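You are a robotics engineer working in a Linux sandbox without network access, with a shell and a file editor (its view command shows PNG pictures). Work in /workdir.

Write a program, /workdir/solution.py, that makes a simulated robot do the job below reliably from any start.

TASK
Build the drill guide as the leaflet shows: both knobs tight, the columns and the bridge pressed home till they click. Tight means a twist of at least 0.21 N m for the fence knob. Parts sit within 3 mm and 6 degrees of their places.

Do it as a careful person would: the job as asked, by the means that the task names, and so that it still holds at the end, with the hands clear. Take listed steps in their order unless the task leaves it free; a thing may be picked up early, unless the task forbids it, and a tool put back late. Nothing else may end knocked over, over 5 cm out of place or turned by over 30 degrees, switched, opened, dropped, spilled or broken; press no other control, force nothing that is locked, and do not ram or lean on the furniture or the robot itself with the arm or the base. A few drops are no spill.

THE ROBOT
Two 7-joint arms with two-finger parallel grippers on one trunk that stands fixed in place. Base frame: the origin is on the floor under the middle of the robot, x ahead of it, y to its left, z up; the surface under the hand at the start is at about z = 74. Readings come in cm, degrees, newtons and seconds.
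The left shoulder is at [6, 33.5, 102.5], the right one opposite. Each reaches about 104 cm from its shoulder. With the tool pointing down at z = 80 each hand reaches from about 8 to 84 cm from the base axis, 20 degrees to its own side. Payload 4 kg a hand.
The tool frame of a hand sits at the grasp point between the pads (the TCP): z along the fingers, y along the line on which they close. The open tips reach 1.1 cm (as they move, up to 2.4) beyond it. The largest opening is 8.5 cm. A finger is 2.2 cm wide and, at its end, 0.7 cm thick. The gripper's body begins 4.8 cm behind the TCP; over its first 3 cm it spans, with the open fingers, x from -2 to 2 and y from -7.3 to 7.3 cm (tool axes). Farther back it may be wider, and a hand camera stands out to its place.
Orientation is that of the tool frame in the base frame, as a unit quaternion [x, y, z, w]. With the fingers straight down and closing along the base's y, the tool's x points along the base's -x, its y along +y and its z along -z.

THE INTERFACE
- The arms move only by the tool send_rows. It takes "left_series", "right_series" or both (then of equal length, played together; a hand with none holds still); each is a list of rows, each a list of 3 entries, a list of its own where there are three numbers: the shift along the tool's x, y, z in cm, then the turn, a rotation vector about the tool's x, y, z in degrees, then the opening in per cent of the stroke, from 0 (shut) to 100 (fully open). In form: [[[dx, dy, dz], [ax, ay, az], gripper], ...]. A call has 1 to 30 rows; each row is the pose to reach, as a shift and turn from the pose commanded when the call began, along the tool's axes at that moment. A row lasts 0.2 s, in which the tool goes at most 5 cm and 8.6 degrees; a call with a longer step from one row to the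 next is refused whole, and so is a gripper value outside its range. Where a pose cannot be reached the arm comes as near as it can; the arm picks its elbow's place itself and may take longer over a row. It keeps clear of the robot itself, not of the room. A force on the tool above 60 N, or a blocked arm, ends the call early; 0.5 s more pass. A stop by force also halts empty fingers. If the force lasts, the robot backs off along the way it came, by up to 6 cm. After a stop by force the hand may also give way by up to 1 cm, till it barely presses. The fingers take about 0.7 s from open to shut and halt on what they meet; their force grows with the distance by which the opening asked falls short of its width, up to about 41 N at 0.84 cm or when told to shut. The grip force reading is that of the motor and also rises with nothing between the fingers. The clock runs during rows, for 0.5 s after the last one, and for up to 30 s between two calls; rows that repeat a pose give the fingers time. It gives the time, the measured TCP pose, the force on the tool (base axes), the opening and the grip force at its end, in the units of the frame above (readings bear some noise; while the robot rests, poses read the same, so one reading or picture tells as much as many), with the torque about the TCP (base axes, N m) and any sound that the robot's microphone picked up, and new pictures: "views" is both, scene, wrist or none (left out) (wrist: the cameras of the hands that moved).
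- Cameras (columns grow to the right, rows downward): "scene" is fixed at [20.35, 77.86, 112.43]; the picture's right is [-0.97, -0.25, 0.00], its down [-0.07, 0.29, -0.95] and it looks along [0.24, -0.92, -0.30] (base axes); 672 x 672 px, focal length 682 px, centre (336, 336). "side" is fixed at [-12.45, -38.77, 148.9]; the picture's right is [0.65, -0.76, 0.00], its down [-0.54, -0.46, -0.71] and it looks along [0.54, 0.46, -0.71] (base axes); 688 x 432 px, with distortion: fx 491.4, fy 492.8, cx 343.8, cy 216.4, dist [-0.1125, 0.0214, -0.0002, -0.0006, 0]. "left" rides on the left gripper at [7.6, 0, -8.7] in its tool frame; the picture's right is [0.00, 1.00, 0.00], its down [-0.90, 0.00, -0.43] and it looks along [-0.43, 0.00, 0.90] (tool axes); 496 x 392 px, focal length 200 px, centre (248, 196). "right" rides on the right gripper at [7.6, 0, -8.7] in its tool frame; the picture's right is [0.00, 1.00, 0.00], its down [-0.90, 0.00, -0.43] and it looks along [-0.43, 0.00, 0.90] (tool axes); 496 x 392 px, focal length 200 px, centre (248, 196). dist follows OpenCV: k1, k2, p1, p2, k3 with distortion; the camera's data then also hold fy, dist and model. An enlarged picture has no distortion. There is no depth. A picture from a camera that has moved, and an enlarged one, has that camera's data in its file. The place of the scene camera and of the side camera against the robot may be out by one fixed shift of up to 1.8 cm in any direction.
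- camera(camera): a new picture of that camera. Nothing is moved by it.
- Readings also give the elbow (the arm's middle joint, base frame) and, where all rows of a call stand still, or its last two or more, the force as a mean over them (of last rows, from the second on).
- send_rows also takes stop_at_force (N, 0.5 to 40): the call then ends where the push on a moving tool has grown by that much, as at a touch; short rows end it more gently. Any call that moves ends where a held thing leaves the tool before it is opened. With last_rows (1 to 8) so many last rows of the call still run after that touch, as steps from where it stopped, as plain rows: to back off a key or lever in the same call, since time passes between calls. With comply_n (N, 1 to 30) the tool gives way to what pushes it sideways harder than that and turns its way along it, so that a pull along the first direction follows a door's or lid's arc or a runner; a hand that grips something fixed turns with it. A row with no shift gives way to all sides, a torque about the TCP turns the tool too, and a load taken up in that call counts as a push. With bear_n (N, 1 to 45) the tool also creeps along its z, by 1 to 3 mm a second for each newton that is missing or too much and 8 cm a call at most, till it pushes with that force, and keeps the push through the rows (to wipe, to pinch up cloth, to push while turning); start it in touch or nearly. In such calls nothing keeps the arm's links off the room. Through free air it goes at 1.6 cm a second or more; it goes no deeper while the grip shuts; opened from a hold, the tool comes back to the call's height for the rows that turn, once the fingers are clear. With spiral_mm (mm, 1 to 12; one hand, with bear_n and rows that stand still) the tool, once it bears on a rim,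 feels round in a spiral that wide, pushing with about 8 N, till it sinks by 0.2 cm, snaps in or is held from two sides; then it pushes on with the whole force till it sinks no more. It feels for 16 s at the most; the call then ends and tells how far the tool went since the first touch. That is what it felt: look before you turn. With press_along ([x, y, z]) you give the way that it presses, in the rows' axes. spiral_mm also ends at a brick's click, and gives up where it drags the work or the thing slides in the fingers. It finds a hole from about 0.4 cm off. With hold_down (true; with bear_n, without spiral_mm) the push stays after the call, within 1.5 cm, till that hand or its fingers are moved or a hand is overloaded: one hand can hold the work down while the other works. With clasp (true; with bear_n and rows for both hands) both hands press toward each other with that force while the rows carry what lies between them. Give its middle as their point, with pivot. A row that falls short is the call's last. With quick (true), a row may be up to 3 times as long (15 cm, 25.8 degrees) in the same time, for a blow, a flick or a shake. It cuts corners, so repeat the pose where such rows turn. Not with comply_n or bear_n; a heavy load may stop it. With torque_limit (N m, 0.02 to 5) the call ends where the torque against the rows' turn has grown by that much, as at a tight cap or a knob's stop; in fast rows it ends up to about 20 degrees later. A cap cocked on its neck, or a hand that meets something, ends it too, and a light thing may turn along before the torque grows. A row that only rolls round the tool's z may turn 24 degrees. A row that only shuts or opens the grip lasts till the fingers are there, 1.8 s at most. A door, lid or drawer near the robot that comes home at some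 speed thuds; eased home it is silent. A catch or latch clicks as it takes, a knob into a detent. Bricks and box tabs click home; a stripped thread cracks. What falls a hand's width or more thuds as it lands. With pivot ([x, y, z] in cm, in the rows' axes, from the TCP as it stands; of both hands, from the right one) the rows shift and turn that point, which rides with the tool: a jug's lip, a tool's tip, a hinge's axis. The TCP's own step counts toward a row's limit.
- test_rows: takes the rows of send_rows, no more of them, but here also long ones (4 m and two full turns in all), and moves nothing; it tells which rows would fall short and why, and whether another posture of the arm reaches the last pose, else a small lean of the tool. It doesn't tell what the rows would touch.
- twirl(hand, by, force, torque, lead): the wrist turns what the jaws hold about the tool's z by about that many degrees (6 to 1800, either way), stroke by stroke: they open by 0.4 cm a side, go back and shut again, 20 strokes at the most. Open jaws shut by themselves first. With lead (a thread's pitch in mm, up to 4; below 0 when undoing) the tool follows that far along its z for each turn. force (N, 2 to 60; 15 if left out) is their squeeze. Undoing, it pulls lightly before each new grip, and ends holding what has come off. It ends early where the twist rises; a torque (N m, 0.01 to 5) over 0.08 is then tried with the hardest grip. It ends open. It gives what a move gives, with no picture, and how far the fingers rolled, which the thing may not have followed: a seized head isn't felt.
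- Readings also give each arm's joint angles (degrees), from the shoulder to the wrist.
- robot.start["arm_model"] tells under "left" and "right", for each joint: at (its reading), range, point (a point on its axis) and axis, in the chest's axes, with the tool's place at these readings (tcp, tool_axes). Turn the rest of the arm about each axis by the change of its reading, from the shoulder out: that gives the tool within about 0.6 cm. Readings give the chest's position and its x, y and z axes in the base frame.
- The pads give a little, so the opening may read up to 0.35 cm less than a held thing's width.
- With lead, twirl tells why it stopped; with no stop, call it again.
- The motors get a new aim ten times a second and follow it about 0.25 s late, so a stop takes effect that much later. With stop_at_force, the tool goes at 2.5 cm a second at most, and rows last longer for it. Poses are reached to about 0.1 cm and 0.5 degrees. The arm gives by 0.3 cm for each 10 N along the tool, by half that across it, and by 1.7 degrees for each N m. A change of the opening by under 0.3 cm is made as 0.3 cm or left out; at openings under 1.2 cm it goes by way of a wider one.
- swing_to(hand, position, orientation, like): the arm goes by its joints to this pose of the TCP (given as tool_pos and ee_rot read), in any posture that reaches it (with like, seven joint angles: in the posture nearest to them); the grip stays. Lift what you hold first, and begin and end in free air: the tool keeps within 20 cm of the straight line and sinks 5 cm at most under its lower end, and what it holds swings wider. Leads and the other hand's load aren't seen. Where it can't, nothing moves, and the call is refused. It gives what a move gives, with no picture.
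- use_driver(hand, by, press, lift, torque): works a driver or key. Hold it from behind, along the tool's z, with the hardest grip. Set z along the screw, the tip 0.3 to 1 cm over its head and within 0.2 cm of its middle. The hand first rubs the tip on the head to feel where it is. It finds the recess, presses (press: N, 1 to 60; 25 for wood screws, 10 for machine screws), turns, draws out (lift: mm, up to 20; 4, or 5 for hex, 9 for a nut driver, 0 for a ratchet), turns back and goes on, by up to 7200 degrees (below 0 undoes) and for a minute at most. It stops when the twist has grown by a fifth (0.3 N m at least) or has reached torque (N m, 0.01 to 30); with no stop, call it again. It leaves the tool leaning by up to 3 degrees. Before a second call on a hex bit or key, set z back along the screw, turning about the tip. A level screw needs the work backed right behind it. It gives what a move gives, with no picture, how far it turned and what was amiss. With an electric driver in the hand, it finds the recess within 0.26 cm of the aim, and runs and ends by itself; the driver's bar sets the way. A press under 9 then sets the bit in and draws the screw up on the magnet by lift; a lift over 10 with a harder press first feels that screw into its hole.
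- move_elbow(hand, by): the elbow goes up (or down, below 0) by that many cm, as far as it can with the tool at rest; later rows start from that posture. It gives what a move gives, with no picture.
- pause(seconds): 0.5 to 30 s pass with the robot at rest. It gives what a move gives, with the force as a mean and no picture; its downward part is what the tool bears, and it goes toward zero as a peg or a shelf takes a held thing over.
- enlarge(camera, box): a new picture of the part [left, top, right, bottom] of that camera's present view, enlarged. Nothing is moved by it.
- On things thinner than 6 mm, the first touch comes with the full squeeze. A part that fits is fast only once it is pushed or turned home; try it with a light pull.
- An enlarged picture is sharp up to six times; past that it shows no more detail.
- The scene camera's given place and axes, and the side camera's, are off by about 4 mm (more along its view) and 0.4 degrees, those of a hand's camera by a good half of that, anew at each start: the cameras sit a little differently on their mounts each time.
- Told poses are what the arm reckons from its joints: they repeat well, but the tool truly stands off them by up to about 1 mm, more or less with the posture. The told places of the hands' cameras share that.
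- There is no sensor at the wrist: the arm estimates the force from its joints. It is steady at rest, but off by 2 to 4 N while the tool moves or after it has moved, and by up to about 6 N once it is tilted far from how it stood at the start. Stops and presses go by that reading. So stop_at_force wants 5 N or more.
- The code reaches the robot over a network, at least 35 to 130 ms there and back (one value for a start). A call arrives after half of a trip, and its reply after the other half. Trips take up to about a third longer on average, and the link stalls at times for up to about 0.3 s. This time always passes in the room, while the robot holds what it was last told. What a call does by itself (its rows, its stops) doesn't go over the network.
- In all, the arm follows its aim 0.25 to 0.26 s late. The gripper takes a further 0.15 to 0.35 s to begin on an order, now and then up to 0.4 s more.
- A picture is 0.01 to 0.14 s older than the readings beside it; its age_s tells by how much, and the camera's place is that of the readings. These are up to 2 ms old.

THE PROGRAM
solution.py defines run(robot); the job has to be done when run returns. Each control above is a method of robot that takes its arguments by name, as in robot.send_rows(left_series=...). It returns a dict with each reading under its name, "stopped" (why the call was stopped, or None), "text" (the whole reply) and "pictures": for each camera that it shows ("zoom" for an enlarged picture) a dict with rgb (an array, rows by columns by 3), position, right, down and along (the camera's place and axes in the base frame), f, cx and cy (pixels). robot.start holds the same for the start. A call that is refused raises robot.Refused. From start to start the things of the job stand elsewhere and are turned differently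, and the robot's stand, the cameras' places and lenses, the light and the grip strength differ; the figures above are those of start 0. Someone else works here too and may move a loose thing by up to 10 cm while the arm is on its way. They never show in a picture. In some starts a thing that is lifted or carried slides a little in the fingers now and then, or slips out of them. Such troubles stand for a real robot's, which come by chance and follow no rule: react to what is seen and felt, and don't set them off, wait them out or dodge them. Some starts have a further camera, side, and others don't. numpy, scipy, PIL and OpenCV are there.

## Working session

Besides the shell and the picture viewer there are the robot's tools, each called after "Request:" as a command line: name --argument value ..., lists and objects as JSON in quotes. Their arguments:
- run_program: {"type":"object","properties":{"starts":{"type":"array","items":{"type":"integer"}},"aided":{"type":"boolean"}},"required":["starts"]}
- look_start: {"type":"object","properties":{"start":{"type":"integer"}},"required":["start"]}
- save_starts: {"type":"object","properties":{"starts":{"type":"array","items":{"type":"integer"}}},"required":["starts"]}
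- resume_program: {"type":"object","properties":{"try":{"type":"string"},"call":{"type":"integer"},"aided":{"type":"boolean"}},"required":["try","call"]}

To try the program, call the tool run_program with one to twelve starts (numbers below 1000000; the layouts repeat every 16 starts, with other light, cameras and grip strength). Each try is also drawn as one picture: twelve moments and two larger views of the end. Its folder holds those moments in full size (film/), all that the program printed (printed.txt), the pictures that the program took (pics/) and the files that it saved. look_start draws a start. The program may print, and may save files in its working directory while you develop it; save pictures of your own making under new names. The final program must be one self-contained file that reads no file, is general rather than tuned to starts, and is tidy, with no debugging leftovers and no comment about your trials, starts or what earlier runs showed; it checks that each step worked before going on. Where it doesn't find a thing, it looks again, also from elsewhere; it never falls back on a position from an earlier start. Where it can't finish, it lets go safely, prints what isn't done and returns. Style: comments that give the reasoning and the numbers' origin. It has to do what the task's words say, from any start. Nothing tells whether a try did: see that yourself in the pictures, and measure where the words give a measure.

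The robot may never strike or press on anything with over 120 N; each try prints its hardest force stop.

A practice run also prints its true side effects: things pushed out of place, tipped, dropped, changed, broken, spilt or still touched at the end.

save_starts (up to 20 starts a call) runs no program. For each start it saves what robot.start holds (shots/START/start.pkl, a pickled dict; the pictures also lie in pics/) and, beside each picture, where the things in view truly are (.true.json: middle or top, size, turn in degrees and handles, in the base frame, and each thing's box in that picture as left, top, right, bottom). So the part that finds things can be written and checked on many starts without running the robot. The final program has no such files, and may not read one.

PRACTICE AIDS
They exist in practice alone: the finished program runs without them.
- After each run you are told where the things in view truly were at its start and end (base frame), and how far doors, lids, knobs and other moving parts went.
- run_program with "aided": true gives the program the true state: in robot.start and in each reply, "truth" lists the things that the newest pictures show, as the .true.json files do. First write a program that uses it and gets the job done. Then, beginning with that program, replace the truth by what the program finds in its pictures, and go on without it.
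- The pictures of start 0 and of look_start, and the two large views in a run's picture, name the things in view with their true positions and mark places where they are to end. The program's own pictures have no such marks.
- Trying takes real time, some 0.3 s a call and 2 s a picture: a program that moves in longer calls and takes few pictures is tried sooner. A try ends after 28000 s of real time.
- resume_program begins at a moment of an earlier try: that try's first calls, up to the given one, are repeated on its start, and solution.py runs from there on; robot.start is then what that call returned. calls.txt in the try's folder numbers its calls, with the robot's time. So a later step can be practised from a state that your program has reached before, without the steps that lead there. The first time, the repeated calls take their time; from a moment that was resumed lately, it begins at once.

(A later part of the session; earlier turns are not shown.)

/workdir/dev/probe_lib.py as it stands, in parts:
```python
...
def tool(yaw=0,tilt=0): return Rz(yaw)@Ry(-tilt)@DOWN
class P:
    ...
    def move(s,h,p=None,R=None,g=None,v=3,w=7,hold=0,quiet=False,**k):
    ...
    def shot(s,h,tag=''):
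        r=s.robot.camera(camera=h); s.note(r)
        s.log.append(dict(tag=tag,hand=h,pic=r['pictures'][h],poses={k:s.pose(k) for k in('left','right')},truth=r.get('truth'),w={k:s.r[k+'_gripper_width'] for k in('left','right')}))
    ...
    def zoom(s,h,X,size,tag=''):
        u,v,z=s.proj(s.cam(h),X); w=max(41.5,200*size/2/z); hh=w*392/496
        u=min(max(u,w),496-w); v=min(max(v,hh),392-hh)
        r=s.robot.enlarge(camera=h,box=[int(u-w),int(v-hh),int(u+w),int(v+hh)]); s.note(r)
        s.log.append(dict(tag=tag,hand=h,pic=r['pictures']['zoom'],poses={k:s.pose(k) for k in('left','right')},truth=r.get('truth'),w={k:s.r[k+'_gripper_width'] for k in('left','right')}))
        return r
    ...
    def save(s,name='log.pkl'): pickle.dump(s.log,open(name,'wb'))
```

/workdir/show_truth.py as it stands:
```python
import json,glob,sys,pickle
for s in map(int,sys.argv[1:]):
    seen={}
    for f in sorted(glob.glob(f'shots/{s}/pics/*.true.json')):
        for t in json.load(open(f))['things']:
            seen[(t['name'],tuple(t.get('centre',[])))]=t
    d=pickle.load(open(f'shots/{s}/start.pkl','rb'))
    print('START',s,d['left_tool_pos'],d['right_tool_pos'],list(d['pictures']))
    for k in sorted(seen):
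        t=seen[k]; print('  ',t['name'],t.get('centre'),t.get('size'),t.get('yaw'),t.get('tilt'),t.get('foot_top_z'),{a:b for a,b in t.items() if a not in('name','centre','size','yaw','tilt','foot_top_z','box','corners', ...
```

View /workdir/leaflet.png

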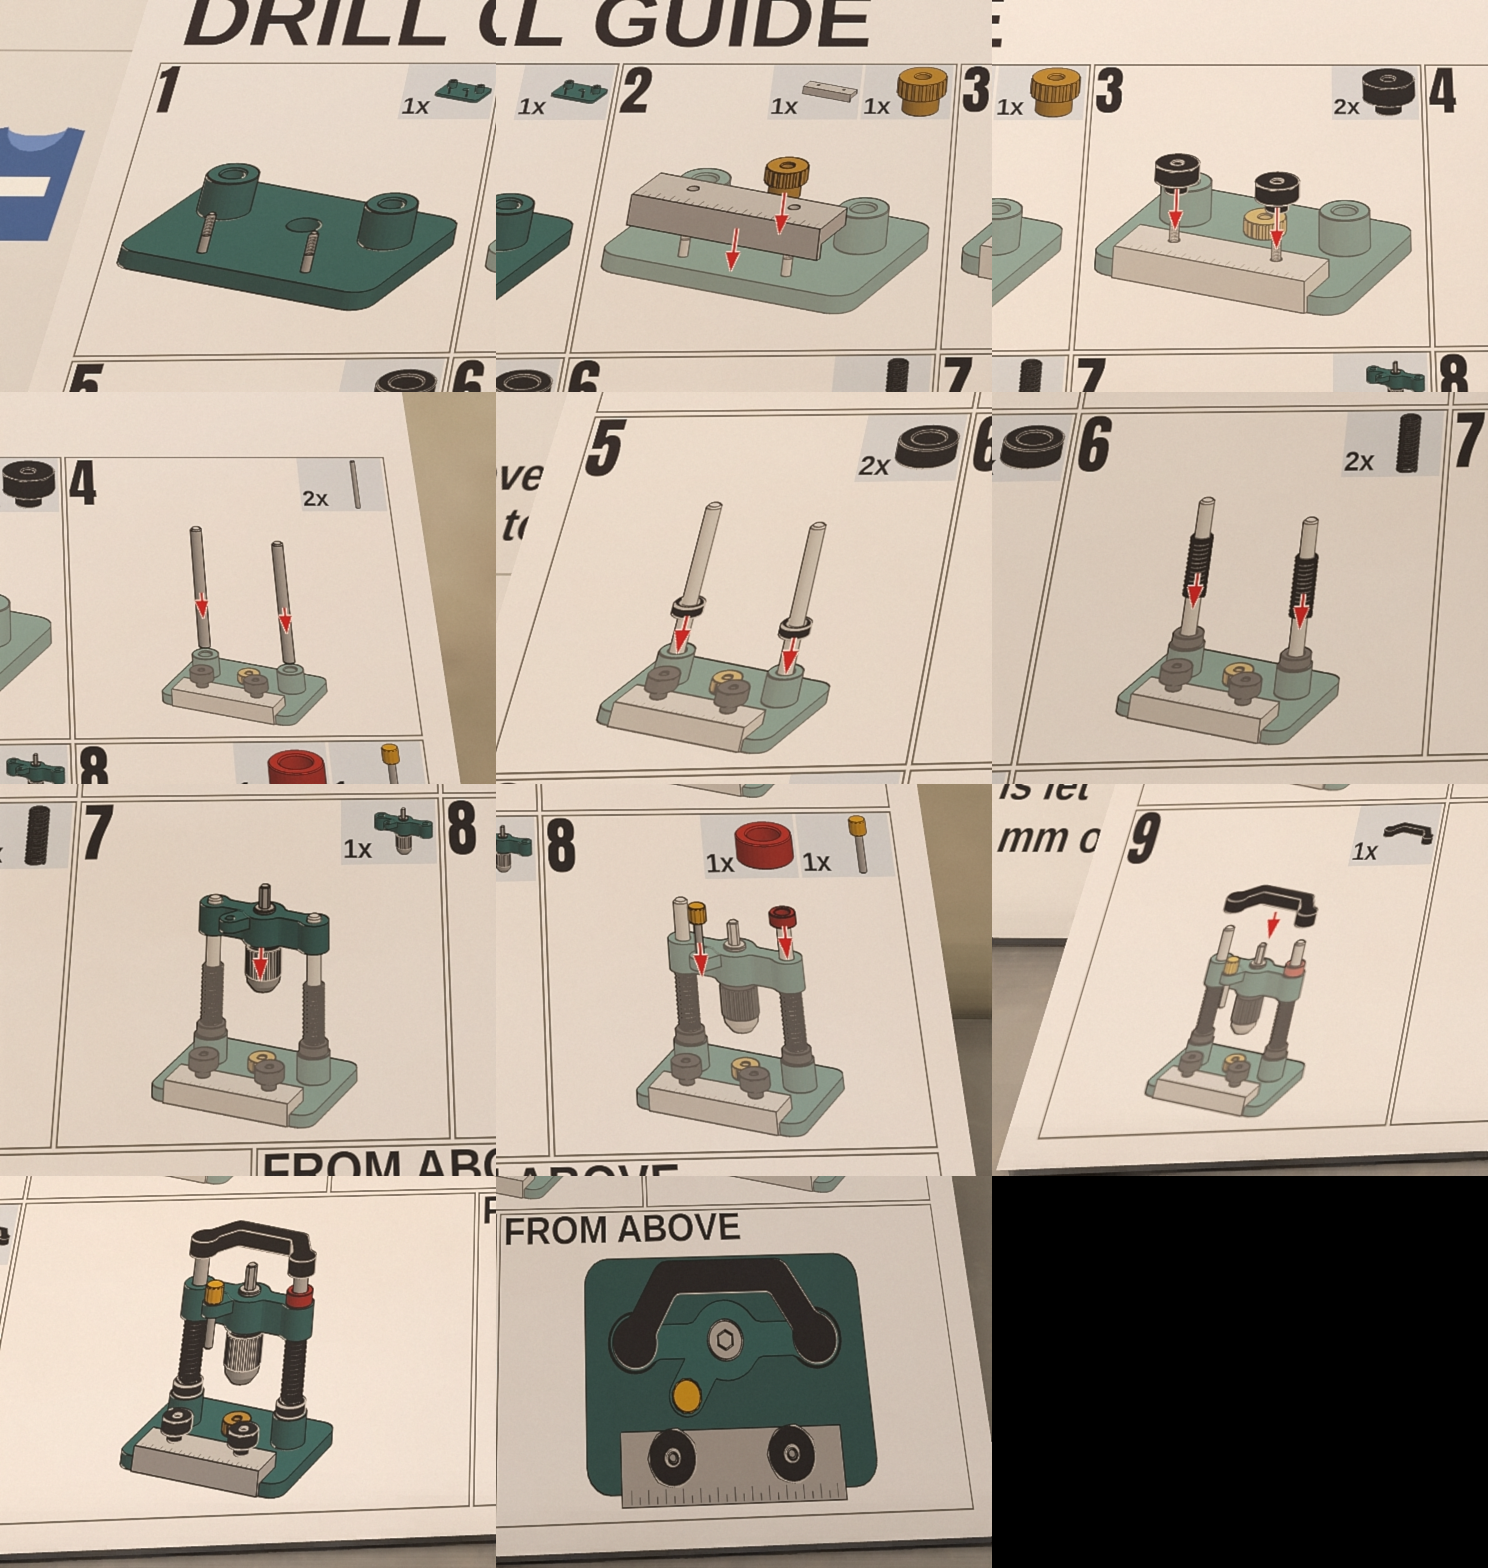

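View /workdir/m_w0.png

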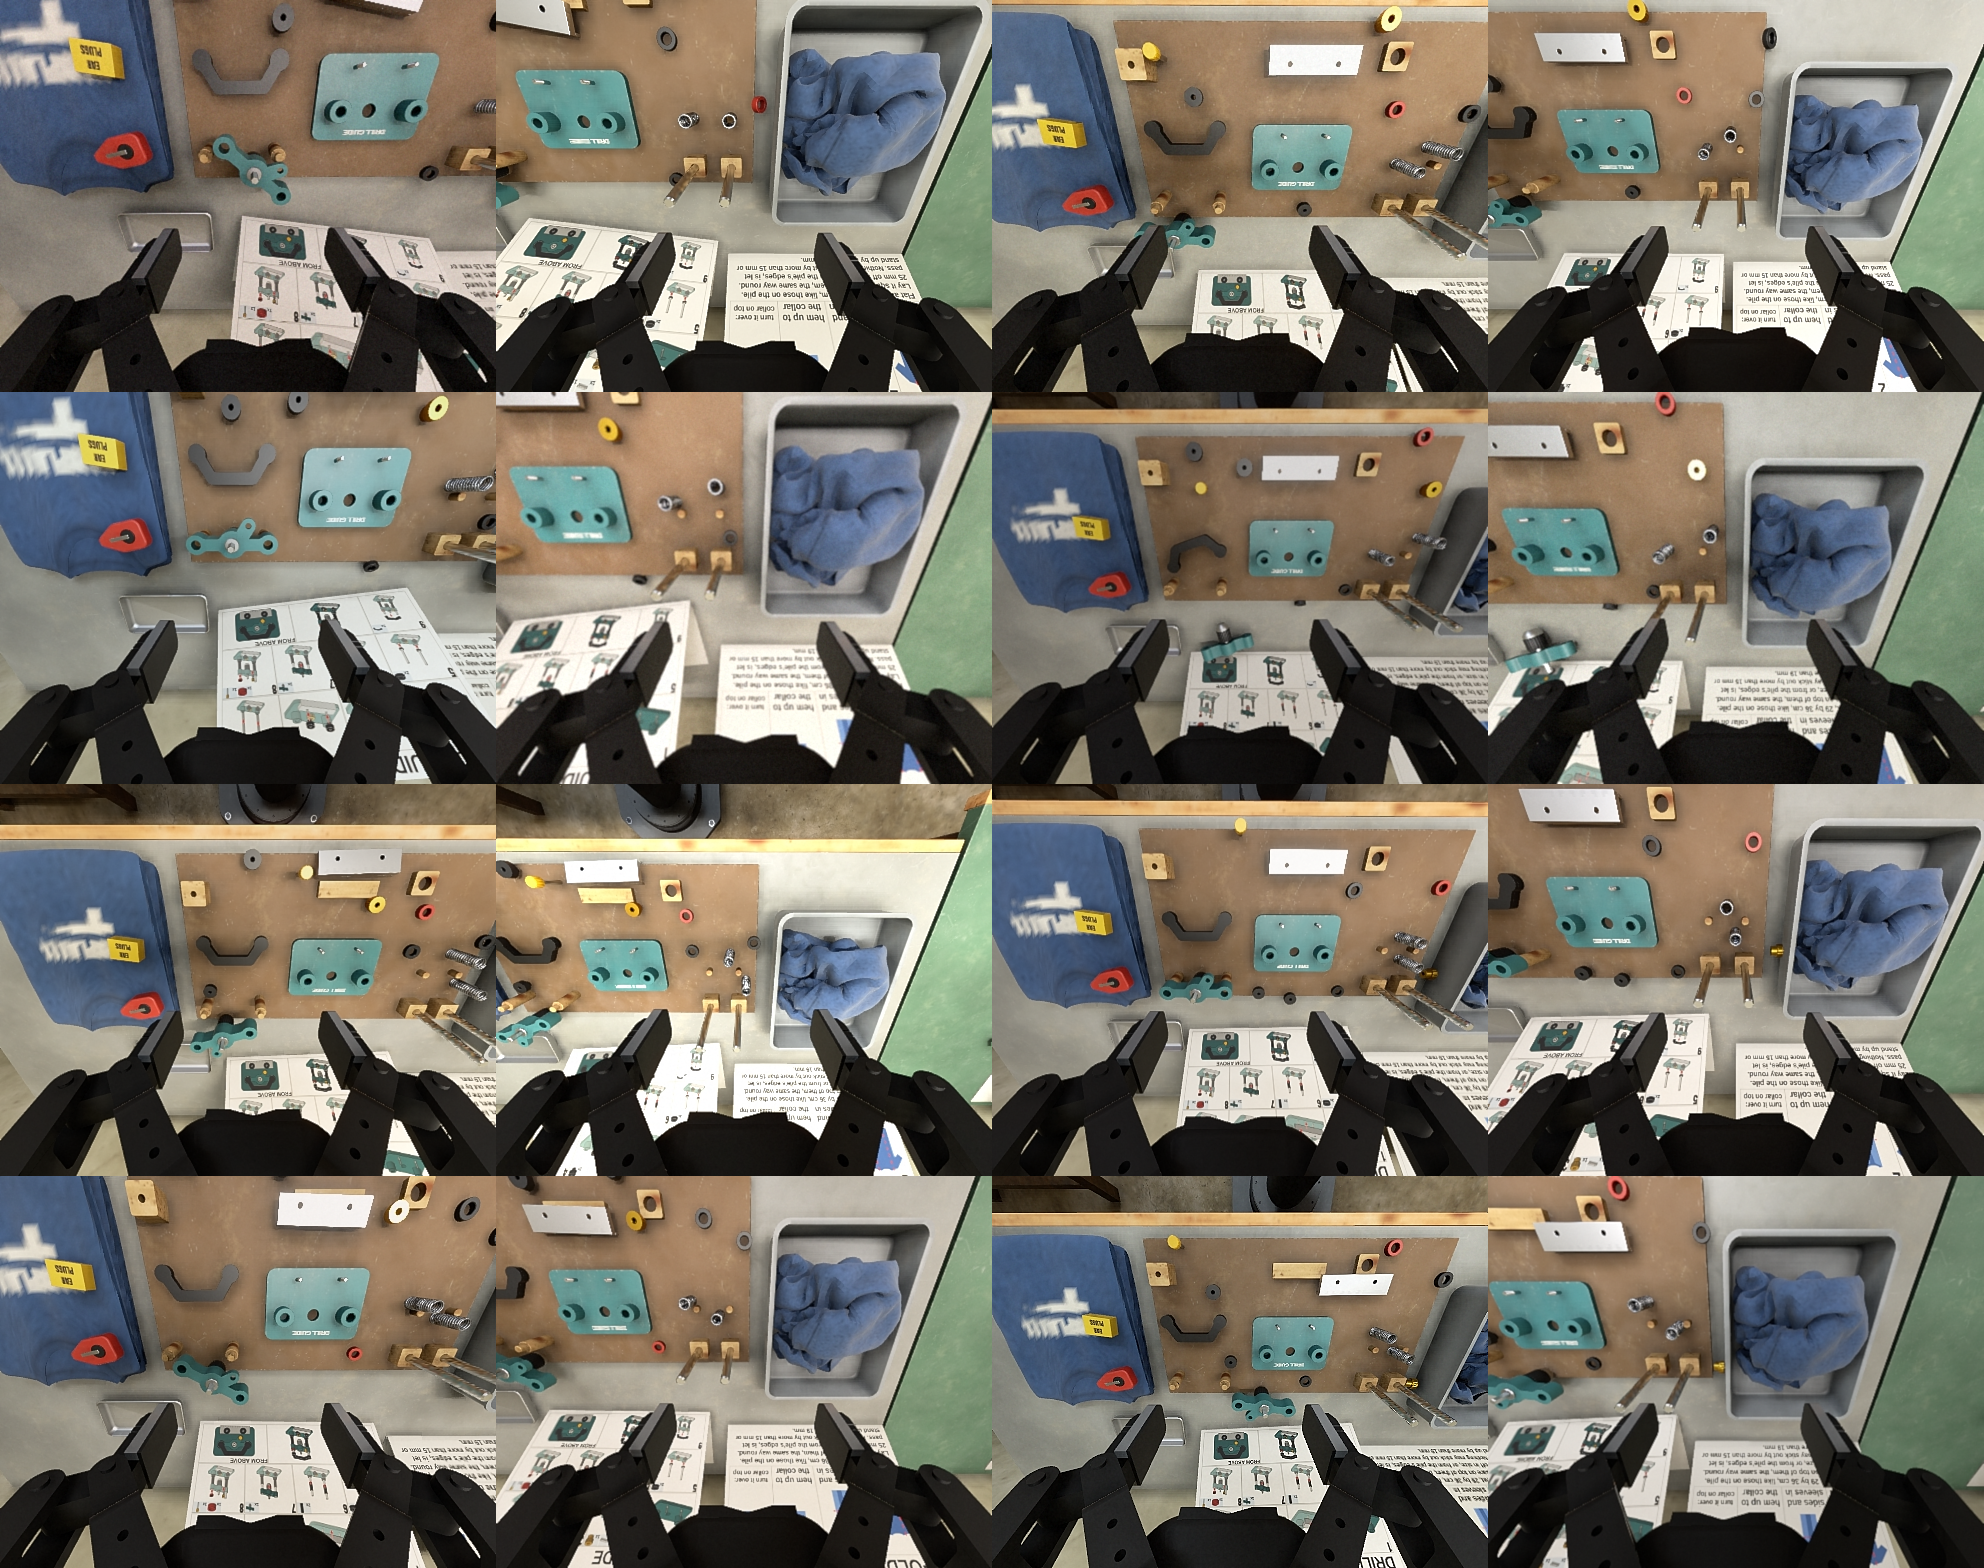

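```bash
cd /workdir; python3 show_truth.py 13 3; cat dev/meas.py dev/mont.py
```

```text
START 13 [41.59, 19.62, 107.74] [52.13, -15.13, 100.34] ['scene', 'right', 'left', 'side']
   depth stop [42.9, -22.1, 78.2] [1.8, 1.8, 6.0] -12.0 0 [75.2, 81.2] {}
   drill bush [54.5, 11.4, 76.3] [2.7, 2.6, 2.2] -71.0 0 [75.2, 77.4] {}
   edge fence [37.6, -3.0, 76.5] [13.0, 3.6, 2.2] -90.0 0 [75.4, 77.6] {}
   fence knob [34.0, -21.8, 76.2] [2.9, 2.8, 2.1] 91.0 0 [75.2, 77.3] {}
   fence knob [34.7, -12.7, 76.2] [2.9, 2.8, 2.1] -114.0 0 [75.2, 77.3] {}
   guide base [52.5, -3.0, 77.1] [17.0, 12.0, 3.8] -90.0 0 [75.2, 79.0] {}
   guide carriage [63.8, -15.0, 80.6] [14.0, 5.9, 10.8] -99.0 0 [75.2, 86.0] {}
   guide column [61.5, 15.5, 83.5] [1.4, 1.4, 16.6] 90.0 0 [75.2, 91.8] {}
   guide column [61.5, 22.0, 83.5] [1.4, 1.4, 16.6] 90.0 0 [75.2, 91.8] {}
   guide parts board [49.0, -3.0, 78.0] [58.0, 33.0, 8.0] -90.0 0 [74.0, 82.0] {}
   return spring [49.5, 15.9, 78.2] [2.1, 2.0, 6.0] 175.0 0 [75.2, 81.2] {}
   return spring [53.5, 22.0, 78.2] [2.1, 2.0, 6.0] -90.0 0 [75.2, 81.2] {}
   spring seat [57.4, 17.6, 75.7] [2.8, 2.7, 1.0] 30.0 0 [75.2, 76.2] {}
   spring seat [63.5, -1.6, 75.7] [2.8, 2.7, 1.0] 154.0 0 [75.2, 76.2] {}
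   stop ring [41.5, 23.0, 75.8] [2.6, 2.5, 1.2] 92.0 0 [75.2, 76.4] {}
   top bridge [48.8, -23.0, 76.0] [13.7, 5.6, 1.6] -90.0 0 [75.2, 76.8] {}
START 3 [46.56, 27.97, 103.15] [44.0, -13.38, 109.66] ['scene', 'right', 'left', 'side']
   blue work t-shirt [49.9, 40.6, 79.0] None None None None {'top_z': 88.5, 'lies_open': 0.12, 'neck': [52.0, 46.5, 82.2]}
   depth stop [35.8, -20.0, 78.2] [1.8, 1.8, 6.0] -125.0 0 [75.2, 81.2] {}
   drill bush [36.0, 22.0, 76.3] [2.7, 2.6, 2.2] -150.0 0 [75.2, 77.4] {}
   edge fence [32.6, -3.0, 76.5] [13.0, 3.6, 2.2] -90.0 0 [75.4, 77.6] {}
   fence knob [30.1, -21.4, 76.2] [2.9, 2.8, 2.1] 63.0 0 [75.2, 77.3] {}
   fence knob [32.5, -12.7, 76.2] [2.9, 2.8, 2.1] 72.0 0 [75.2, 77.3] {}
   grey laundry tub [50.5, 41.0, 78.2] [23.0, 30.0, 8.5] -90.0 0 [74.0, 82.5] {}
   guide carriage [72.4, -17.2, 75.9] [14.0, 5.9, 10.8] 102.0 75 [70.2, 81.6] {}
   guide column [56.5, 15.5, 83.5] [1.4, 1.4, 16.6] 90.0 0 [75.2, 91.8] {}
   guide column [56.5, 22.0, 83.5] [1.4, 1.4, 16.6] 90.0 0 [75.2, 91.8] {}
   return spring [45.1, 23.9, 78.2] [2.1, 2.0, 6.0] 47.0 0 [75.2, 81.2] {}
   return spring [48.5, 15.5, 78.2] [2.1, 2.0, 6.0] -90.0 0 [75.2, 81.2] {}
   spring seat [57.2, 11.3, 75.7] [2.8, 2.7, 1.0] -172.0 0 [75.2, 76.2] {}
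   spring seat [61.0, 1.3, 75.4] [2.8, 2.7, 1.0] -51.0 46 [73.6, 77.1] {}
   stop ring [27.9, 18.1, 75.8] [2.6, 2.5, 1.2] -76.0 0 [75.2, 76.4] {}
   top bridge [48.1, -23.4, 76.0] [13.7, 5.6, 1.6] 109.0 0 [75.2, 76.8] {}
import pickle,numpy as np,cv2
def load(run): return pickle.load(open(f'/workdir/runs/{run}/log.pkl','rb'))
def ray(c,u,v):
    d=c['along']+c['right']*(u-c['cx'])/c['f']+c['down']*(v-c['cy'])/c['f']; return c['position'],d/np.linalg.norm(d)
def onz(c,u,v,z):
    o,d=ray(c,u,v); return o+d*(z-o[2])/d[2]
def tri(obs):
    A=np.zeros((3,3));b=np.zeros(3)
    for c,u,v in obs:
        o,d=ray(c,u,v);M=np.eye(3)-np.outer(d,d);A+=M;b+=M@o
    return np.linalg.solve(A,b)
def proj(c,X):
    d=np.asarray(X,float)-c['position']; z=d@c['along']
    return np.stack([c['cx']+c['f']*(d@c['right'])/z, c['cy']+c['f']*(d@c['down'])/z],-1)
def plane(c,O,ex,ey,w,h,s=40,grid=True):
    "picture on the plane through O, w x h cm, s px/cm; ex to the right, ey up"
    O,ex,ey=map(lambda a:np.array(a,float),(O,ex,ey))
    a,b=np.meshgrid((np.arange(int(w*s))-int(w*s)/2)/s,-(np.arange(int(h*s))-int(h*s)/2)/s)
    uv=proj(c,O+a[...,None]*ex+b[...,None]*ey).astype(np.float32)-0.5
    im=cv2.remap(c['rgb'],uv[...,0],uv[...,1],cv2.INTER_CUBIC)
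    im=(255*(im/255.)**.7).astype(np.uint8)
    if grid:
        g=im.copy()
        for i in range(-int(w/2),int(w/2)+1):
            x=int(i*s+int(w*s)/2); cv2.line(g,(x,0),(x,im.shape[0]),(0,255,255) if i else (255,0,255),1); cv2.putText(im,str(i),(x+2,12),0,.4,(255,0,0),1);cv2.putText(g,str(i),(x+2,12),0,.4,(255,0,0),1)
        for i in range(-int(h/2),int(h/2)+1):
            y=int(-i*s+int(h*s)/2); cv2.line(g,(0,y),(im.shape[1],y),(0,255,255) if i else (255,0,255),1); cv2.putText(im,str(i),(2,y-2),0,.4,(255,0,0),1);cv2.putText(g,str(i),(2,y-2),0,.4,(255,0,0),1)
        im=cv2.addWeighted(im,.6,g,.4,0)
    return im
def save(name,ims,cols=2):
    H=max(i.shape[0] for i in ims);W=max(i.shape[1] for i in ims)
    out=np.zeros((H*((len(ims)+cols-1)//cols),W*cols,3),np.uint8)
    for k,i in enumerate(ims): out[(k//cols)*H:(k//cols)*H+i.shape[0],(k%cols)*W:(k%cols)*W+i.shape[1]]=i
    cv2.imwrite(name,out[...,::-1])
import sys,glob
from PIL import Image,ImageDraw
def mont(fs,out,cols=4,size=(496,392)):
    n=len(fs); W=Image.new('RGB',(size[0]*cols,size[1]*((n+cols-1)//cols)))
    for i,f in enumerate(fs):
        im=Image.open(f).convert('RGB').resize(size) ; ImageDraw.Draw(im).text((3,3),f.split('/')[-1],fill=(255,0,255))
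        W.paste(im,((i%cols)*size[0],(i//cols)*size[1]))
    W.save(out)
if __name__=='__main__':
    mont(sys.argv[3:],sys.argv[1],int(sys.argv[2]))
```

```bash
cd /workdir; cat > dev/p12.py <<'EOF'
import time
def run(robot):
    s=P(robot); print('T',time.time())
    B=np.array([52.5,-3,75.2])
    def tipz(w): return 2.4-5.7*(1-np.sqrt(1-((w/2-.6)/5.7)**2))
    def pick(h,xy,top,depth,w,yaw,tilt=0,op=None,lift=6,tag=''):
        R=tool(yaw,tilt); c=np.array([xy[0],xy[1],top-depth])
        p=c-R[:,2]*tipz(w)
        if tilt: p=p-R[:,0]*(-1.1*np.sign(tilt))*1
        s.move(h,[p[0],p[1],max(s.cmd[h][0][2],99)],R,g=op or (w+1.6)/8.5*100,v=4,w=8,quiet=True)
        s.move(h,p+[0,0,5],v=4,quiet=True); s.zoom(h,[xy[0],xy[1],top],8,tag+'_pre')
        s.move(h,p,v=2,hold=1); s.move(h,g=0)
        s.move(h,p+[0,0,lift],v=2,hold=1); s.shot(h,tag+'_held'); s.zoom(h,np.array([xy[0],xy[1],top+lift]),7,tag+'_heldz')
        return p
    def rel(h,w): s.move(h,g=(w+1.2)/8.5*100)
    h='left'
    s.move('right',[40,-35,104],tool(-60),v=4,w=8)
    for k,(src,dst) in enumerate([((61.5,15.5),(54,-8.5)),((61.5,22),(54,2.5))]):
        p=pick(h,src,91.8,2.5,1.4,90,tag='col')
        off=p[2]-75.2
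        s.move(h,[dst[0],dst[1],81.2+off],v=4,quiet=True)
        s.move(h,[dst[0],dst[1],79.4+off],hold=1); s.zoom(h,[dst[0],dst[1],79],6,'colover')
        s.move(h,[dst[0],dst[1],75.2+off],v=.4,stop_at_force=7)
        if k==0:
            for i in range(9): s.move(h,s.cmd[h][0]-[0,0,.12],hold=2)
        else:
            s.move(h,hold=10,bear_n=30)
        rel(h,1.4); s.move(h,s.cmd[h][0]+[0,0,7],views='both')
    top=93.0
    # seats
    p=pick(h,(57.4,17.6),76.2,.85,2.75,90,tag='seat'); off=p[2]-75.2
    s.move(h,[p[0],p[1],top+2+off],v=4,quiet=True); s.move(h,[54,-8.5,top+1+off],v=4,hold=1); s.zoom(h,[54,-8.5,top],6,'seatover')
    s.move(h,[54,-8.5,top-6.5+off],v=.5,stop_at_force=7); s.shot(h); rel(h,2.75); s.move(h,hold=2); s.move(h,s.cmd[h][0]+[0,0,10],views='both')
    p=pick(h,(63.5,-1.6),76.2,.85,2.75,180,tag='seat'); off=p[2]-75.2
    s.move(h,[p[0],p[1],top+2+off],v=4,quiet=True); s.move(h,[54,2.5,top+1+off],v=4,hold=1); s.zoom(h,[54,2.5,top],6,'seatover')
    s.move(h,[54,2.5,top-2+off],v=.5,stop_at_force=7); s.shot(h); rel(h,2.75); s.move(h,hold=2); s.move(h,s.cmd[h][0]+[0,0,10],views='both')
    for src,dst in [((49.5,15.9),(54,-8.5)),((53.5,22),(54,2.5))]:
        p=pick(h,src,81.2,2,2.05,90,tag='spring'); off=p[2]-75.2
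        s.move(h,[p[0],p[1],top+2+off],v=4,quiet=True); s.move(h,[*dst,top+1+off],v=4,hold=1); s.zoom(h,[*dst,top],6,'springover')
        s.move(h,[*dst,top-10.5+off],v=.5,stop_at_force=7); s.shot(h); rel(h,2.05); s.move(h,hold=2); s.move(h,s.cmd[h][0]+[0,0,10],views='both')
    s.save(); print('T',time.time())
EOF
cat dev/probe_lib.py dev/p12.py > solution.py
```

```text
(no output)
```

Request:
run_program --starts '[13]'

```text
start 13: the program ran to its end; ended at 136 s after 103 calls; force stops 0; side effects: none; picture: runs/012_start13/film.png
truly, at the start (base frame, cm): drill bush middle [54.5, 11.4, 76.3], turned -71.0 degrees; edge fence middle [37.6, -3.0, 76.5], turned -90.0 degrees; spring seat middle [57.4, 17.6, 75.7], turned 30.0 degrees; return spring middle [53.5, 22.0, 78.2], turned -90.0 degrees; spring seat middle [63.5, -1.6, 75.7], turned 154.0 degrees; return spring middle [49.5, 15.9, 78.2], turned 175.0 degrees; guide carriage middle [63.8, -15.0, 80.6], turned -99.0 degrees; depth stop middle [42.9, -22.1, 78.2], turned -12.0 degrees; stop ring middle [41.5, 23.0, 75.8], turned 92.0 degrees; fence knob middle [34.0, -21.8, 76.2], turned 91.0 degrees; guide column middle [61.5, 22.0, 83.5], turned 90.0 degrees; fence knob middle [34.7, -12.7, 76.2], turned -114.0 degrees; guide column middle [61.5, 15.5, 83.5], turned 90.0 degrees; top bridge middle [48.8, -23.0, 76.0], turned -90.0 degrees; guide base middle [52.5, -3.0, 77.1], turned -90.0 degrees; guide parts board middle [49.0, -3.0, 78.0], turned -90.0 degrees
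truly, at the end (base frame, cm): drill bush middle [54.5, 11.4, 76.3], turned -71.0 degrees; edge fence middle [37.6, -3.0, 76.5], turned -90.0 degrees; spring seat middle [58.1, 17.7, 75.7], turned 30.0 degrees; return spring middle [60.0, 11.3, 76.2], turned -129.0 degrees; spring seat middle [52.8, 9.7, 75.7], turned 113.0 degrees; return spring middle [56.6, -5.1, 77.4], turned 144.0 degrees; guide carriage middle [63.8, -15.1, 80.6], turned -99.0 degrees; depth stop middle [42.9, -22.1, 78.2], turned -12.0 degrees; stop ring middle [41.5, 23.0, 75.8], turned 92.0 degrees; fence knob middle [34.0, -21.8, 76.2], turned 91.0 degrees; guide column middle [54.3, 1.1, 84.7], turned 88.0 degrees; fence knob middle [34.7, -12.7, 76.2], turned -114.0 degrees; guide column middle [53.9, -9.9, 84.8], turned 119.0 degrees; top bridge middle [48.8, -23.0, 76.0], turned -90.0 degrees; earplug box middle [47.5, -41.5, 79.1], turned -98.0 degrees; chalk reel middle [59.5, -41.6, 79.4], turned -78.0 degrees
 [ 0.04 -0.05 -0.05] [ 0.2 -0.  -0.2]
100.6 l [-9, 50, -52, 98, 47, 55, 28] [49.55, 15.86, 81.56] F [-1.2, 0.8, 1.1] M [0.1, -0.27, 0.14] w 2.12 30.9 err [ 0.05 -0.04 -0.02] [ 0.2 -0.  -0.2]
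102.2 l [-11, 45, -57, 95, 42, 63, 32] [49.53, 15.9, 87.58] F [1.2, 0.3, -1.9] M [0.24, -0.04, 0.01] w 2.12 30.9 err [ 0.03  0.   -0.  ] [ 0.2 -0.  -0.2]
106.8 l [28, 56, -51, 36, 40, 98, 34] [54.03, -8.48, 100.31] F [-0.6, 1.3, 0.3] M [-0.05, -0.29, -0.06] w 2.12 31.1 err [ 0.03  0.02 -0.07] [ 0.2 -0.  -0.2]
112.3 l [23, 60, -50, 52, 43, 82, 28] [54.05, -8.35, 88.82] F [1.2, 3.2, 3.5] M [0.08, 0.06, 0.3] w 2.12 30.9 err [ 0.05  0.15 -0.06] [ 0.3 -0.   0. ]
114.4 l [23, 60, -50, 52, 43, 82, 28] [54.0, -8.43, 88.85] F [-0.9, -0.1, 1.9] M [0.22, -0.25, 0.17] w 3.28 0.0 err [ 0.    0.07 -0.03] [ 0.3 -0.   0. ]
115.6 l [23, 60, -50, 52, 43, 82, 28] [53.98, -8.54, 88.8] F [0.2, 0.3, 1.1] M [0.21, -0.05, 0.18] w 3.28 0.1 err [-0.02 -0.04 -0.08] [ 0.3 -0.   0. ]
117.0 l [27, 56, -52, 38, 42, 96, 33] [54.0, -8.52, 98.87] F [-0.7, 2.8, -0.3] M [-0.11, -0.2, 0.0] w 3.28 0.0 err [ 0.   -0.02 -0.01] [ 0.2 -0.  -0.2]
122.2 l [-17, 52, -53, 94, 48, 58, 37] [53.53, 21.95, 81.56] F [0.5, 1.8, 1.4] M [-0.17, 0.01, 0.11] w 3.69 0.0 err [ 0.03 -0.05 -0.02] [ 0.3 -0.   0. ]
123.4 l [-17, 52, -53, 94, 48, 58, 37] [53.52, 21.96, 81.58] F [0.5, 1.8, 1.6] M [-0.17, 0.05, 0.11] w 2.0 31.1 err [ 0.02 -0.04 -0.  ] [ 0.3 -0.   0. ]
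125.0 l [-18, 47, -56, 91, 43, 65, 41] [53.55, 22.04, 87.6] F [0.2, -2.1, 0.7] M [0.59, -0.51, 0.16] w 2.0 30.8 err [0.05 0.04 0.02] [ 0.2 -0.   0. ]
129.2 l [9, 48, -56, 58, 38, 90, 34] [54.05, 2.47, 100.33] F [0.3, -1.5, 1.3] M [0.34, -0.03, -0.01] w 2.0 30.5 err [ 0.05 -0.03 -0.05] [ 0.2 -0.  -0.1]
130.8 l [9, 48, -56, 60, 38, 88, 34] [54.04, 2.6, 99.38] F [0.4, 1.5, 2.2] M [0.19, -0.08, 0.07] w 2.0 30.8 err [ 0.04  0.1  10.5 ] [ 0.3 -0.   0. ] stopped in row 4 (left hand): the force on the tool changed by as much as was asked; the commanded pose now lies on the row's line, as far along as the tool got
133.1 l [9, 48, -56, 60, 38, 88, 34] [54.03, 2.51, 99.38] F [0.8, 1.2, 1.3] M [0.08, 0.02, 0.07] w 3.25 0.1 err [-0.01 -0.09  0.  ] [0. 0. 0.] heard: thud
134.3 l [9, 48, -56, 60, 38, 88, 34] [54.03, 2.51, 99.37] F [0.8, 1.1, 1.3] M [0.09, 0.03, 0.09] w 3.25 0.0 err [-0.01 -0.09 -0.01] [0. 0. 0.]
135.7 l [15, 45, -54, 42, 37, 104, 40] [54.01, 2.53, 109.4] F [0.6, 0.6, 1.2] M [0.18, -0.11, -0.02] w 3.25 0.2 err [-0.03 -0.07  0.02] [-0.2 -0.1 -0.1]
T 1798136367.8163328
```

```bash
cd /workdir; ls runs
```

```text
002_start13
003_start13
004_start13
005_start13
006_start13
007_start13
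008_start13
009_start13
010_start13
011_start13
012_start13
```

```bash
cd /workdir; cut -c1-260 runs/012_start13/printed.txt | head -70; ls runs/012_start13/pics
```

```text
T 1798136209.0632262
2.2 r [-28, 6, -27, 101, 3, 72, 119] [39.89, -35.04, 104.01] F [2.0, 0.1, 0.4] M [0.11, 0.4, -0.08] w 8.53 0.1 err [-0.11 -0.04  0.01] [ 0.1 -0.3 -0.4]
8.0 l [14, 43, -5, 67, 3, 70, 70] [61.45, 15.51, 91.71] F [-1.0, -0.4, 1.4] M [0.12, -0.27, 0.09] w 2.96 0.1 err [-0.05  0.01  0.01] [-0.2  0.   0. ]
9.2 l [14, 43, -5, 67, 3, 70, 70] [61.44, 15.5, 91.72] F [-0.9, -0.4, 1.6] M [0.14, -0.27, 0.08] w 1.4 30.9 err [-0.06  0.    0.02] [-0.2  0.   0. ]
10.8 l [14, 40, -5, 60, 3, 79, 70] [61.46, 15.53, 97.68] F [0.7, 0.9, -2.3] M [0.07, 0.01, 0.03] w 1.4 31.2 err [-0.04  0.03 -0.02] [-0.2  0.   0. ]
14.0 l [39, 49, -4, 45, 3, 84, 47] [54.03, -8.51, 95.9] F [-1.2, 0.5, -1.7] M [0.03, -0.12, 0.07] w 1.4 30.8 err [ 0.03 -0.01  0.  ] [-0.2  0.   0. ]
16.6 l [38, 50, -4, 49, 3, 80, 47] [53.99, -8.51, 93.08] F [0.0, 0.1, -0.8] M [0.1, -0.3, 0.29] w 1.4 31.0 err [-0.01 -0.01  1.38] [-0.2  0.   0. ] stopped in row 9 (left hand): the force on the tool changed by as much as was asked; the commanded pose now lies
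17.8 l [38, 50, -4, 49, 3, 80, 47] [54.0, -8.53, 93.07] F [-0.4, 0.8, 2.7] M [0.06, -0.3, 0.31] w 1.4 31.0 err [ 0.01 -0.02  0.11] [0. 0. 0.]
19.0 l [38, 50, -4, 49, 3, 80, 47] [54.0, -8.53, 93.07] F [-0.5, 1.0, 4.4] M [0.06, -0.28, 0.3] w 1.4 31.6 err [ 0.01 -0.02  0.23] [0. 0. 0.]
20.2 l [38, 50, -4, 49, 3, 80, 47] [54.0, -8.53, 93.07] F [-0.8, 1.1, 5.7] M [0.11, -0.28, 0.3] w 1.4 30.9 err [ 0.01 -0.02  0.35] [0. 0. 0.]
21.4 l [38, 50, -4, 49, 3, 80, 47] [54.01, -8.53, 93.06] F [-0.9, 1.4, 6.9] M [0.11, -0.26, 0.3] w 1.4 30.4 err [ 0.02 -0.02  0.46] [0. 0. 0.]
22.6 l [38, 50, -4, 49, 3, 80, 47] [54.01, -8.53, 93.06] F [-1.2, 1.6, 8.3] M [0.12, -0.24, 0.3] w 1.4 30.7 err [ 0.02 -0.02  0.58] [-0.1 -0.1  0. ]
23.9 l [38, 50, -4, 49, 3, 80, 47] [54.02, -8.54, 93.06] F [-1.4, 1.9, 9.6] M [0.12, -0.24, 0.3] w 1.4 30.9 err [ 0.03 -0.03  0.7 ] [-0.1 -0.1  0. ]
25.1 l [38, 50, -4, 49, 3, 79, 47] [54.01, -8.55, 93.05] F [-0.2, 2.8, 12.2] M [0.02, -0.22, 0.23] w 1.4 30.8 err [ 0.02 -0.04  0.81] [-0.2 -0.3  0. ]
26.3 l [38, 50, -4, 49, 3, 80, 47] [54.04, -8.58, 93.05] F [-1.9, 2.7, 14.2] M [0.07, -0.34, 0.1] w 1.4 31.0 err [ 0.05 -0.07  0.93] [-0.2 -0.2  0. ]
27.5 l [38, 50, -4, 49, 3, 79, 47] [54.03, -8.56, 93.04] F [-1.7, 1.8, 14.2] M [0.04, -0.36, 0.12] w 1.4 30.8 err [ 0.04 -0.05  1.04] [-0.3 -0.3  0. ]
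29.6 l [38, 50, -4, 49, 3, 79, 47] [54.01, -8.54, 93.08] F [-0.5, 1.3, 0.9] M [0.06, -0.4, 0.16] w 2.6 0.0 err [ 0.02 -0.03  1.08] [-0.2 -0.2  0. ]
30.9 l [39, 49, -5, 40, 3, 90, 47] [54.02, -8.48, 99.01] F [2.1, 1.9, 0.4] M [-0.05, 0.06, 0.0] w 2.6 0.0 err [0.03 0.03 0.01] [-0.1  0.1 -0. ]
35.4 l [8, 40, -4, 71, 3, 68, 76] [61.48, 22.04, 91.75] F [-0.3, -2.1, -0.6] M [0.43, -0.22, 0.14] w 3.0 0.0 err [-0.02  0.04  0.05] [-0.  -0.2 -0.1]
36.6 l [8, 40, -4, 71, 3, 68, 76] [61.48, 22.04, 91.77] F [-0.2, -2.1, -0.4] M [0.44, -0.21, 0.13] w 1.4 30.9 err [-0.02  0.04  0.07] [ 0.   0.  -0.1]
38.2 l [8, 38, -4, 64, 3, 77, 76] [61.53, 21.97, 97.77] F [-1.2, 0.4, -1.0] M [0.06, -0.28, -0.07] w 1.4 30.8 err [ 0.03 -0.03  0.07] [ 0.   0.  -0.1]
41.3 l [28, 39, -6, 66, 4, 74, 54] [54.0, 2.54, 95.93] F [-0.4, -0.1, -3.0] M [0.18, -0.06, 0.05] w 1.4 30.9 err [0.   0.04 0.03] [-0.1 -0.1 -0.1]
43.9 l [28, 40, -6, 68, 4, 70, 54] [54.03, 2.49, 93.11] F [-0.1, -0.8, -0.3] M [0.35, -0.09, 0.1] w 1.4 31.2 err [ 0.03 -0.01  1.41] [ 0.1  0.1 -0.1] stopped in row 9 (left hand): the force on the tool changed by as much as was asked; the commanded pose now li
46.8 l [28, 41, -7, 70, 4, 68, 54] [54.01, 2.38, 92.09] F [-4.6, 3.1, 24.3] M [0.09, 0.23, 0.44] w 1.4 31.0 err [-0.02 -0.11 -1.02] [-0.3 -0.5 -0. ] heard: snap
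48.8 l [28, 41, -7, 70, 4, 68, 54] [54.01, 2.38, 92.04] F [0.8, -0.1, -0.1] M [0.12, -0.08, 0.39] w 2.6 0.1 err [ 0.    0.   -0.05] [-0.1  0.1 -0. ]
50.0 l [28, 39, -7, 64, 4, 77, 54] [54.0, 2.45, 97.35] F [1.1, 0.6, 0.2] M [0.19, 0.12, -0.11] w 2.6 0.0 err [-0.01  0.07 -1.74] [ 0.6  0.2 -0.1]
54.6 l [13, 48, -5, 87, 6, 43, 68] [57.49, 17.83, 77.36] F [-4.6, 2.5, 22.4] M [-0.04, -0.55, 0.21] w 5.2 3.5 err [ 0.09  0.23 -0.34] [ 0.1 -0.9  0.4]
60.2 l [13, 48, -5, 87, 6, 43, 68] [57.52, 17.82, 77.33] F [-4.8, 2.2, 21.7] M [-0.06, -0.63, 0.3] w 5.2 3.7 err [ 0.12  0.22 -0.37] [-0.  -1.3  0.3]
61.8 l [13, 44, -6, 84, 6, 52, 68] [57.28, 17.81, 82.08] F [1.3, 1.2, -1.0] M [0.2, -0.03, 0.05] w 0.0 24.5 err [-0.12  0.21 -1.62] [0.6 0.5 0. ]
65.8 l [38, 50, -6, 45, 5, 84, 46] [54.07, -8.34, 94.71] F [1.0, 7.7, 1.0] M [-0.25, 0.17, -0.11] w 0.0 24.5 err [ 0.07  0.16 -1.79] [0.6 0.4 0.2]
68.1 l [38, 51, -6, 49, 5, 80, 46] [54.07, -8.27, 91.99] F [-1.4, 3.6, -0.5] M [0.07, -0.25, 0.12] w 0.0 24.8 err [0.07 0.23 2.99] [0.6 0.4 0.2] stopped in row 8 (left hand): the force on the tool changed by as much as was asked; the commanded pose now lies on
69.6 l [38, 51, -6, 49, 5, 80, 46] [54.04, -8.37, 92.08] F [0.1, -0.4, -0.2] M [0.26, -0.02, -0.03] w 4.0 0.1 err [-0.03 -0.1   0.09] [0. 0. 0.]
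70.8 l [38, 51, -6, 49, 5, 80, 46] [54.04, -8.36, 92.07] F [0.2, -0.4, -0.2] M [0.28, 0.0, -0.04] w 4.0 0.0 err [-0.03 -0.09  0.08] [ 0.2  0.  -0. ]
72.2 l [38, 50, -6, 32, 5, 97, 47] [54.01, -8.36, 102.03] F [1.1, 2.1, -0.3] M [-0.23, 0.0, 0.02] w 4.0 0.1 err [-0.06 -0.09  0.04] [0. 0. 0.]
80.2 l [20, 68, -32, 47, 31, 71, -45] [63.46, -1.73, 77.7] F [-0.4, -0.6, 2.2] M [0.31, -0.05, 0.18] w 4.4 0.1 err [-0.04 -0.13  0.  ] [-0.1 -0.2 -0.1]
82.1 l [20, 68, -32, 47, 31, 71, -45] [63.46, -1.73, 77.73] F [-0.4, -0.7, 2.3] M [0.33, -0.06, 0.18] w 2.76 30.8 err [-0.04 -0.13  0.03] [-0.1 -0.2 -0.1]
83.7 l [20, 65, -34, 42, 31, 78, -43] [63.46, -1.73, 83.73] F [0.8, 0.2, -0.1] M [0.35, -0.19, 0.32] w 2.76 31.0 err [-0.04 -0.13  0.03] [0.  0.2 0. ]
87.3 l [14, 43, -38, 64, 25, 79, -49] [53.93, 2.5, 96.55] F [0.4, 1.0, 1.8] M [-0.03, -0.15, 0.24] w 2.76 30.1 err [-0.07  0.    0.05] [-0.2  0.   0. ]
89.0 l [14, 44, -37, 65, 25, 77, -49] [53.94, 2.42, 95.55] F [-0.8, 0.1, 1.4] M [0.15, -0.23, 0.23] w 2.76 30.5 err [-0.06 -0.08  2.05] [-0.2  0.   0. ] stopped in row 5 (left hand): the force on the tool changed by as much as was asked; the commanded pose now
90.3 l [14, 44, -37, 65, 25, 77, -49] [53.94, 2.41, 95.54] F [-0.9, 0.1, 1.2] M [0.13, -0.22, 0.24] w 3.96 0.1 err [ 0.   -0.01 -0.01] [0. 0. 0.] heard: thud
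91.5 l [14, 44, -37, 65, 25, 77, -49] [53.94, 2.41, 95.55] F [-0.8, 0.0, 1.4] M [0.15, -0.21, 0.24] w 3.96 0.0 err [ 0.   -0.01  0.  ] [0. 0. 0.]
93.0 l [17, 41, -37, 51, 23, 93, -45] [53.91, 2.39, 105.58] F [-0.3, 1.7, -0.2] M [0.08, -0.38, 0.13] w 3.96 0.1 err [-0.03 -0.03  0.03] [-0.1  0.   0. ]
99.2 l [-9, 50, -52, 98, 47, 55, 28] [49.54, 15.85, 81.53] F [-1.4, 0.6, 0.8] M [0.12, -0.27, 0.14] w 3.64 0.1 err [ 0.04 -0.05 -0.05] [ 0.2 -0.  -0.2]
100.6 l [-9, 50, -52, 98, 47, 55, 28] [49.55, 15.86, 81.56] F [-1.2, 0.8, 1.1] M [0.1, -0.27, 0.14] w 2.12 30.9 err [ 0.05 -0.04 -0.02] [ 0.2 -0.  -0.2]
102.2 l [-11, 45, -57, 95, 42, 63, 32] [49.53, 15.9, 87.58] F [1.2, 0.3, -1.9] M [0.24, -0.04, 0.01] w 2.12 30.9 err [ 0.03  0.   -0.  ] [ 0.2 -0.  -0.2]
106.8 l [28, 56, -51, 36, 40, 98, 34] [54.03, -8.48, 100.31] F [-0.6, 1.3, 0.3] M [-0.05, -0.29, -0.06] w 2.12 31.1 err [ 0.03  0.02 -0.07] [ 0.2 -0.  -0.2]
112.3 l [23, 60, -50, 52, 43, 82, 28] [54.05, -8.35, 88.82] F [1.2, 3.2, 3.5] M [0.08, 0.06, 0.3] w 2.12 30.9 err [ 0.05  0.15 -0.06] [ 0.3 -0.   0. ]
114.4 l [23, 60, -50, 52, 43, 82, 28] [54.0, -8.43, 88.85] F [-0.9, -0.1, 1.9] M [0.22, -0.25, 0.17] w 3.28 0.0 err [ 0.    0.07 -0.03] [ 0.3 -0.   0. ]
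115.6 l [23, 60, -50, 52, 43, 82, 28] [53.98, -8.54, 88.8] F [0.2, 0.3, 1.1] M [0.21, -0.05, 0.18] w 3.28 0.1 err [-0.02 -0.04 -0.08] [ 0.3 -0.   0. ]
117.0 l [27, 56, -52, 38, 42, 96, 33] [54.0, -8.52, 98.87] F [-0.7, 2.8, -0.3] M [-0.11, -0.2, 0.0] w 3.28 0.0 err [ 0.   -0.02 -0.01] [ 0.2 -0.  -0.2]
122.2 l [-17, 52, -53, 94, 48, 58, 37] [53.53, 21.95, 81.56] F [0.5, 1.8, 1.4] M [-0.17, 0.01, 0.11] w 3.69 0.0 err [ 0.03 -0.05 -0.02] [ 0.3 -0.   0. ]
123.4 l [-17, 52, -53, 94, 48, 58, 37] [53.52, 21.96, 81.58] F [0.5, 1.8, 1.6] M [-0.17, 0.05, 0.11] w 2.0 31.1 err [ 0.02 -0.04 -0.  ] [ 0.3 -0.   0. ]
125.0 l [-18, 47, -56, 91, 43, 65, 41] [53.55, 22.04, 87.6] F [0.2, -2.1, 0.7] M [0.59, -0.51, 0.16] w 2.0 30.8 err [0.05 0.04 0.02] [ 0.2 -0.   0. ]
129.2 l [9, 48, -56, 58, 38, 90, 34] [54.05, 2.47, 100.33] F [0.3, -1.5, 1.3] M [0.34, -0.03, -0.01] w 2.0 30.5 err [ 0.05 -0.03 -0.05] [ 0.2 -0.  -0.1]
130.8 l [9, 48, -56, 60, 38, 88, 34] [54.04, 2.6, 99.38] F [0.4, 1.5, 2.2] M [0.19, -0.08, 0.07] w 2.0 30.8 err [ 0.04  0.1  10.5 ] [ 0.3 -0.   0. ] stopped in row 4 (left hand): the force on the tool changed by as much as was asked; the commanded pose now lie
133.1 l [9, 48, -56, 60, 38, 88, 34] [54.03, 2.51, 99.38] F [0.8, 1.2, 1.3] M [0.08, 0.02, 0.07] w 3.25 0.1 err [-0.01 -0.09  0.  ] [0. 0. 0.] heard: thud
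134.3 l [9, 48, -56, 60, 38, 88, 34] [54.03, 2.51, 99.37] F [0.8, 1.1, 1.3] M [0.09, 0.03, 0.09] w 3.25 0.0 err [-0.01 -0.09 -0.01] [0. 0. 0.]
135.7 l [15, 45, -54, 42, 37, 104, 40] [54.01, 2.53, 109.4] F [0.6, 0.6, 1.2] M [0.18, -0.11, -0.02] w 3.25 0.2 err [-0.03 -0.07  0.02] [-0.2 -0.1 -0.1]
T 1798136367.8163328
000_left.json
000_left.png
000_right.json
000_right.png
000_scene.json
000_scene.png
000_side.json
000_side.png
005_zoom.json
005_zoom.png
010_left.json
010_left.png
011_zoom.json
011_zoom.png
014_zoom.json
014_zoom.png
029_left.json
029_left.png
029_scene.json
029_scene.png
032_zoom.json
032_zoom.png
037_left.json
037_left.png
038_zoom.json
038_zoom.png
041_zoom.json
041_zoom.png
046_left.json
046_left.png
046_scene.json
046_scene.png
049_zoom.json
049_zoom.png
054_left.json
054_left.png
055_zoom.json
055_zoom.png
059_zoom.json
059_zoom.png
061_left.json
061_left.png
065_left.json
065_left.png
065_scene.json
065_scene.png
069_zoom.json
069_zoom.png
074_left.json
074_left.png
075_zoom.json
075_zoom.png
078_zoom.json
078_zoom.png
081_left.json
081_left.png
084_left.json
084_left.png
084_scene.json
084_scene.png
087_zoom.json
087_zoom.png
092_left.json
092_left.png
093_zoom.json
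093_zoom.png
097_zoom.json
097_zoom.png
100_left.json
100_left.png
103_left.json
103_left.png
103_scene.json
103_scene.png
106_zoom.json
106_zoom.png
111_left.json
111_left.png
112_zoom.json
112_zoom.png
115_zoom.json
115_zoom.png
118_left.json
118_left.png
121_left.json
121_left.png
121_scene.json
121_scene.png
```

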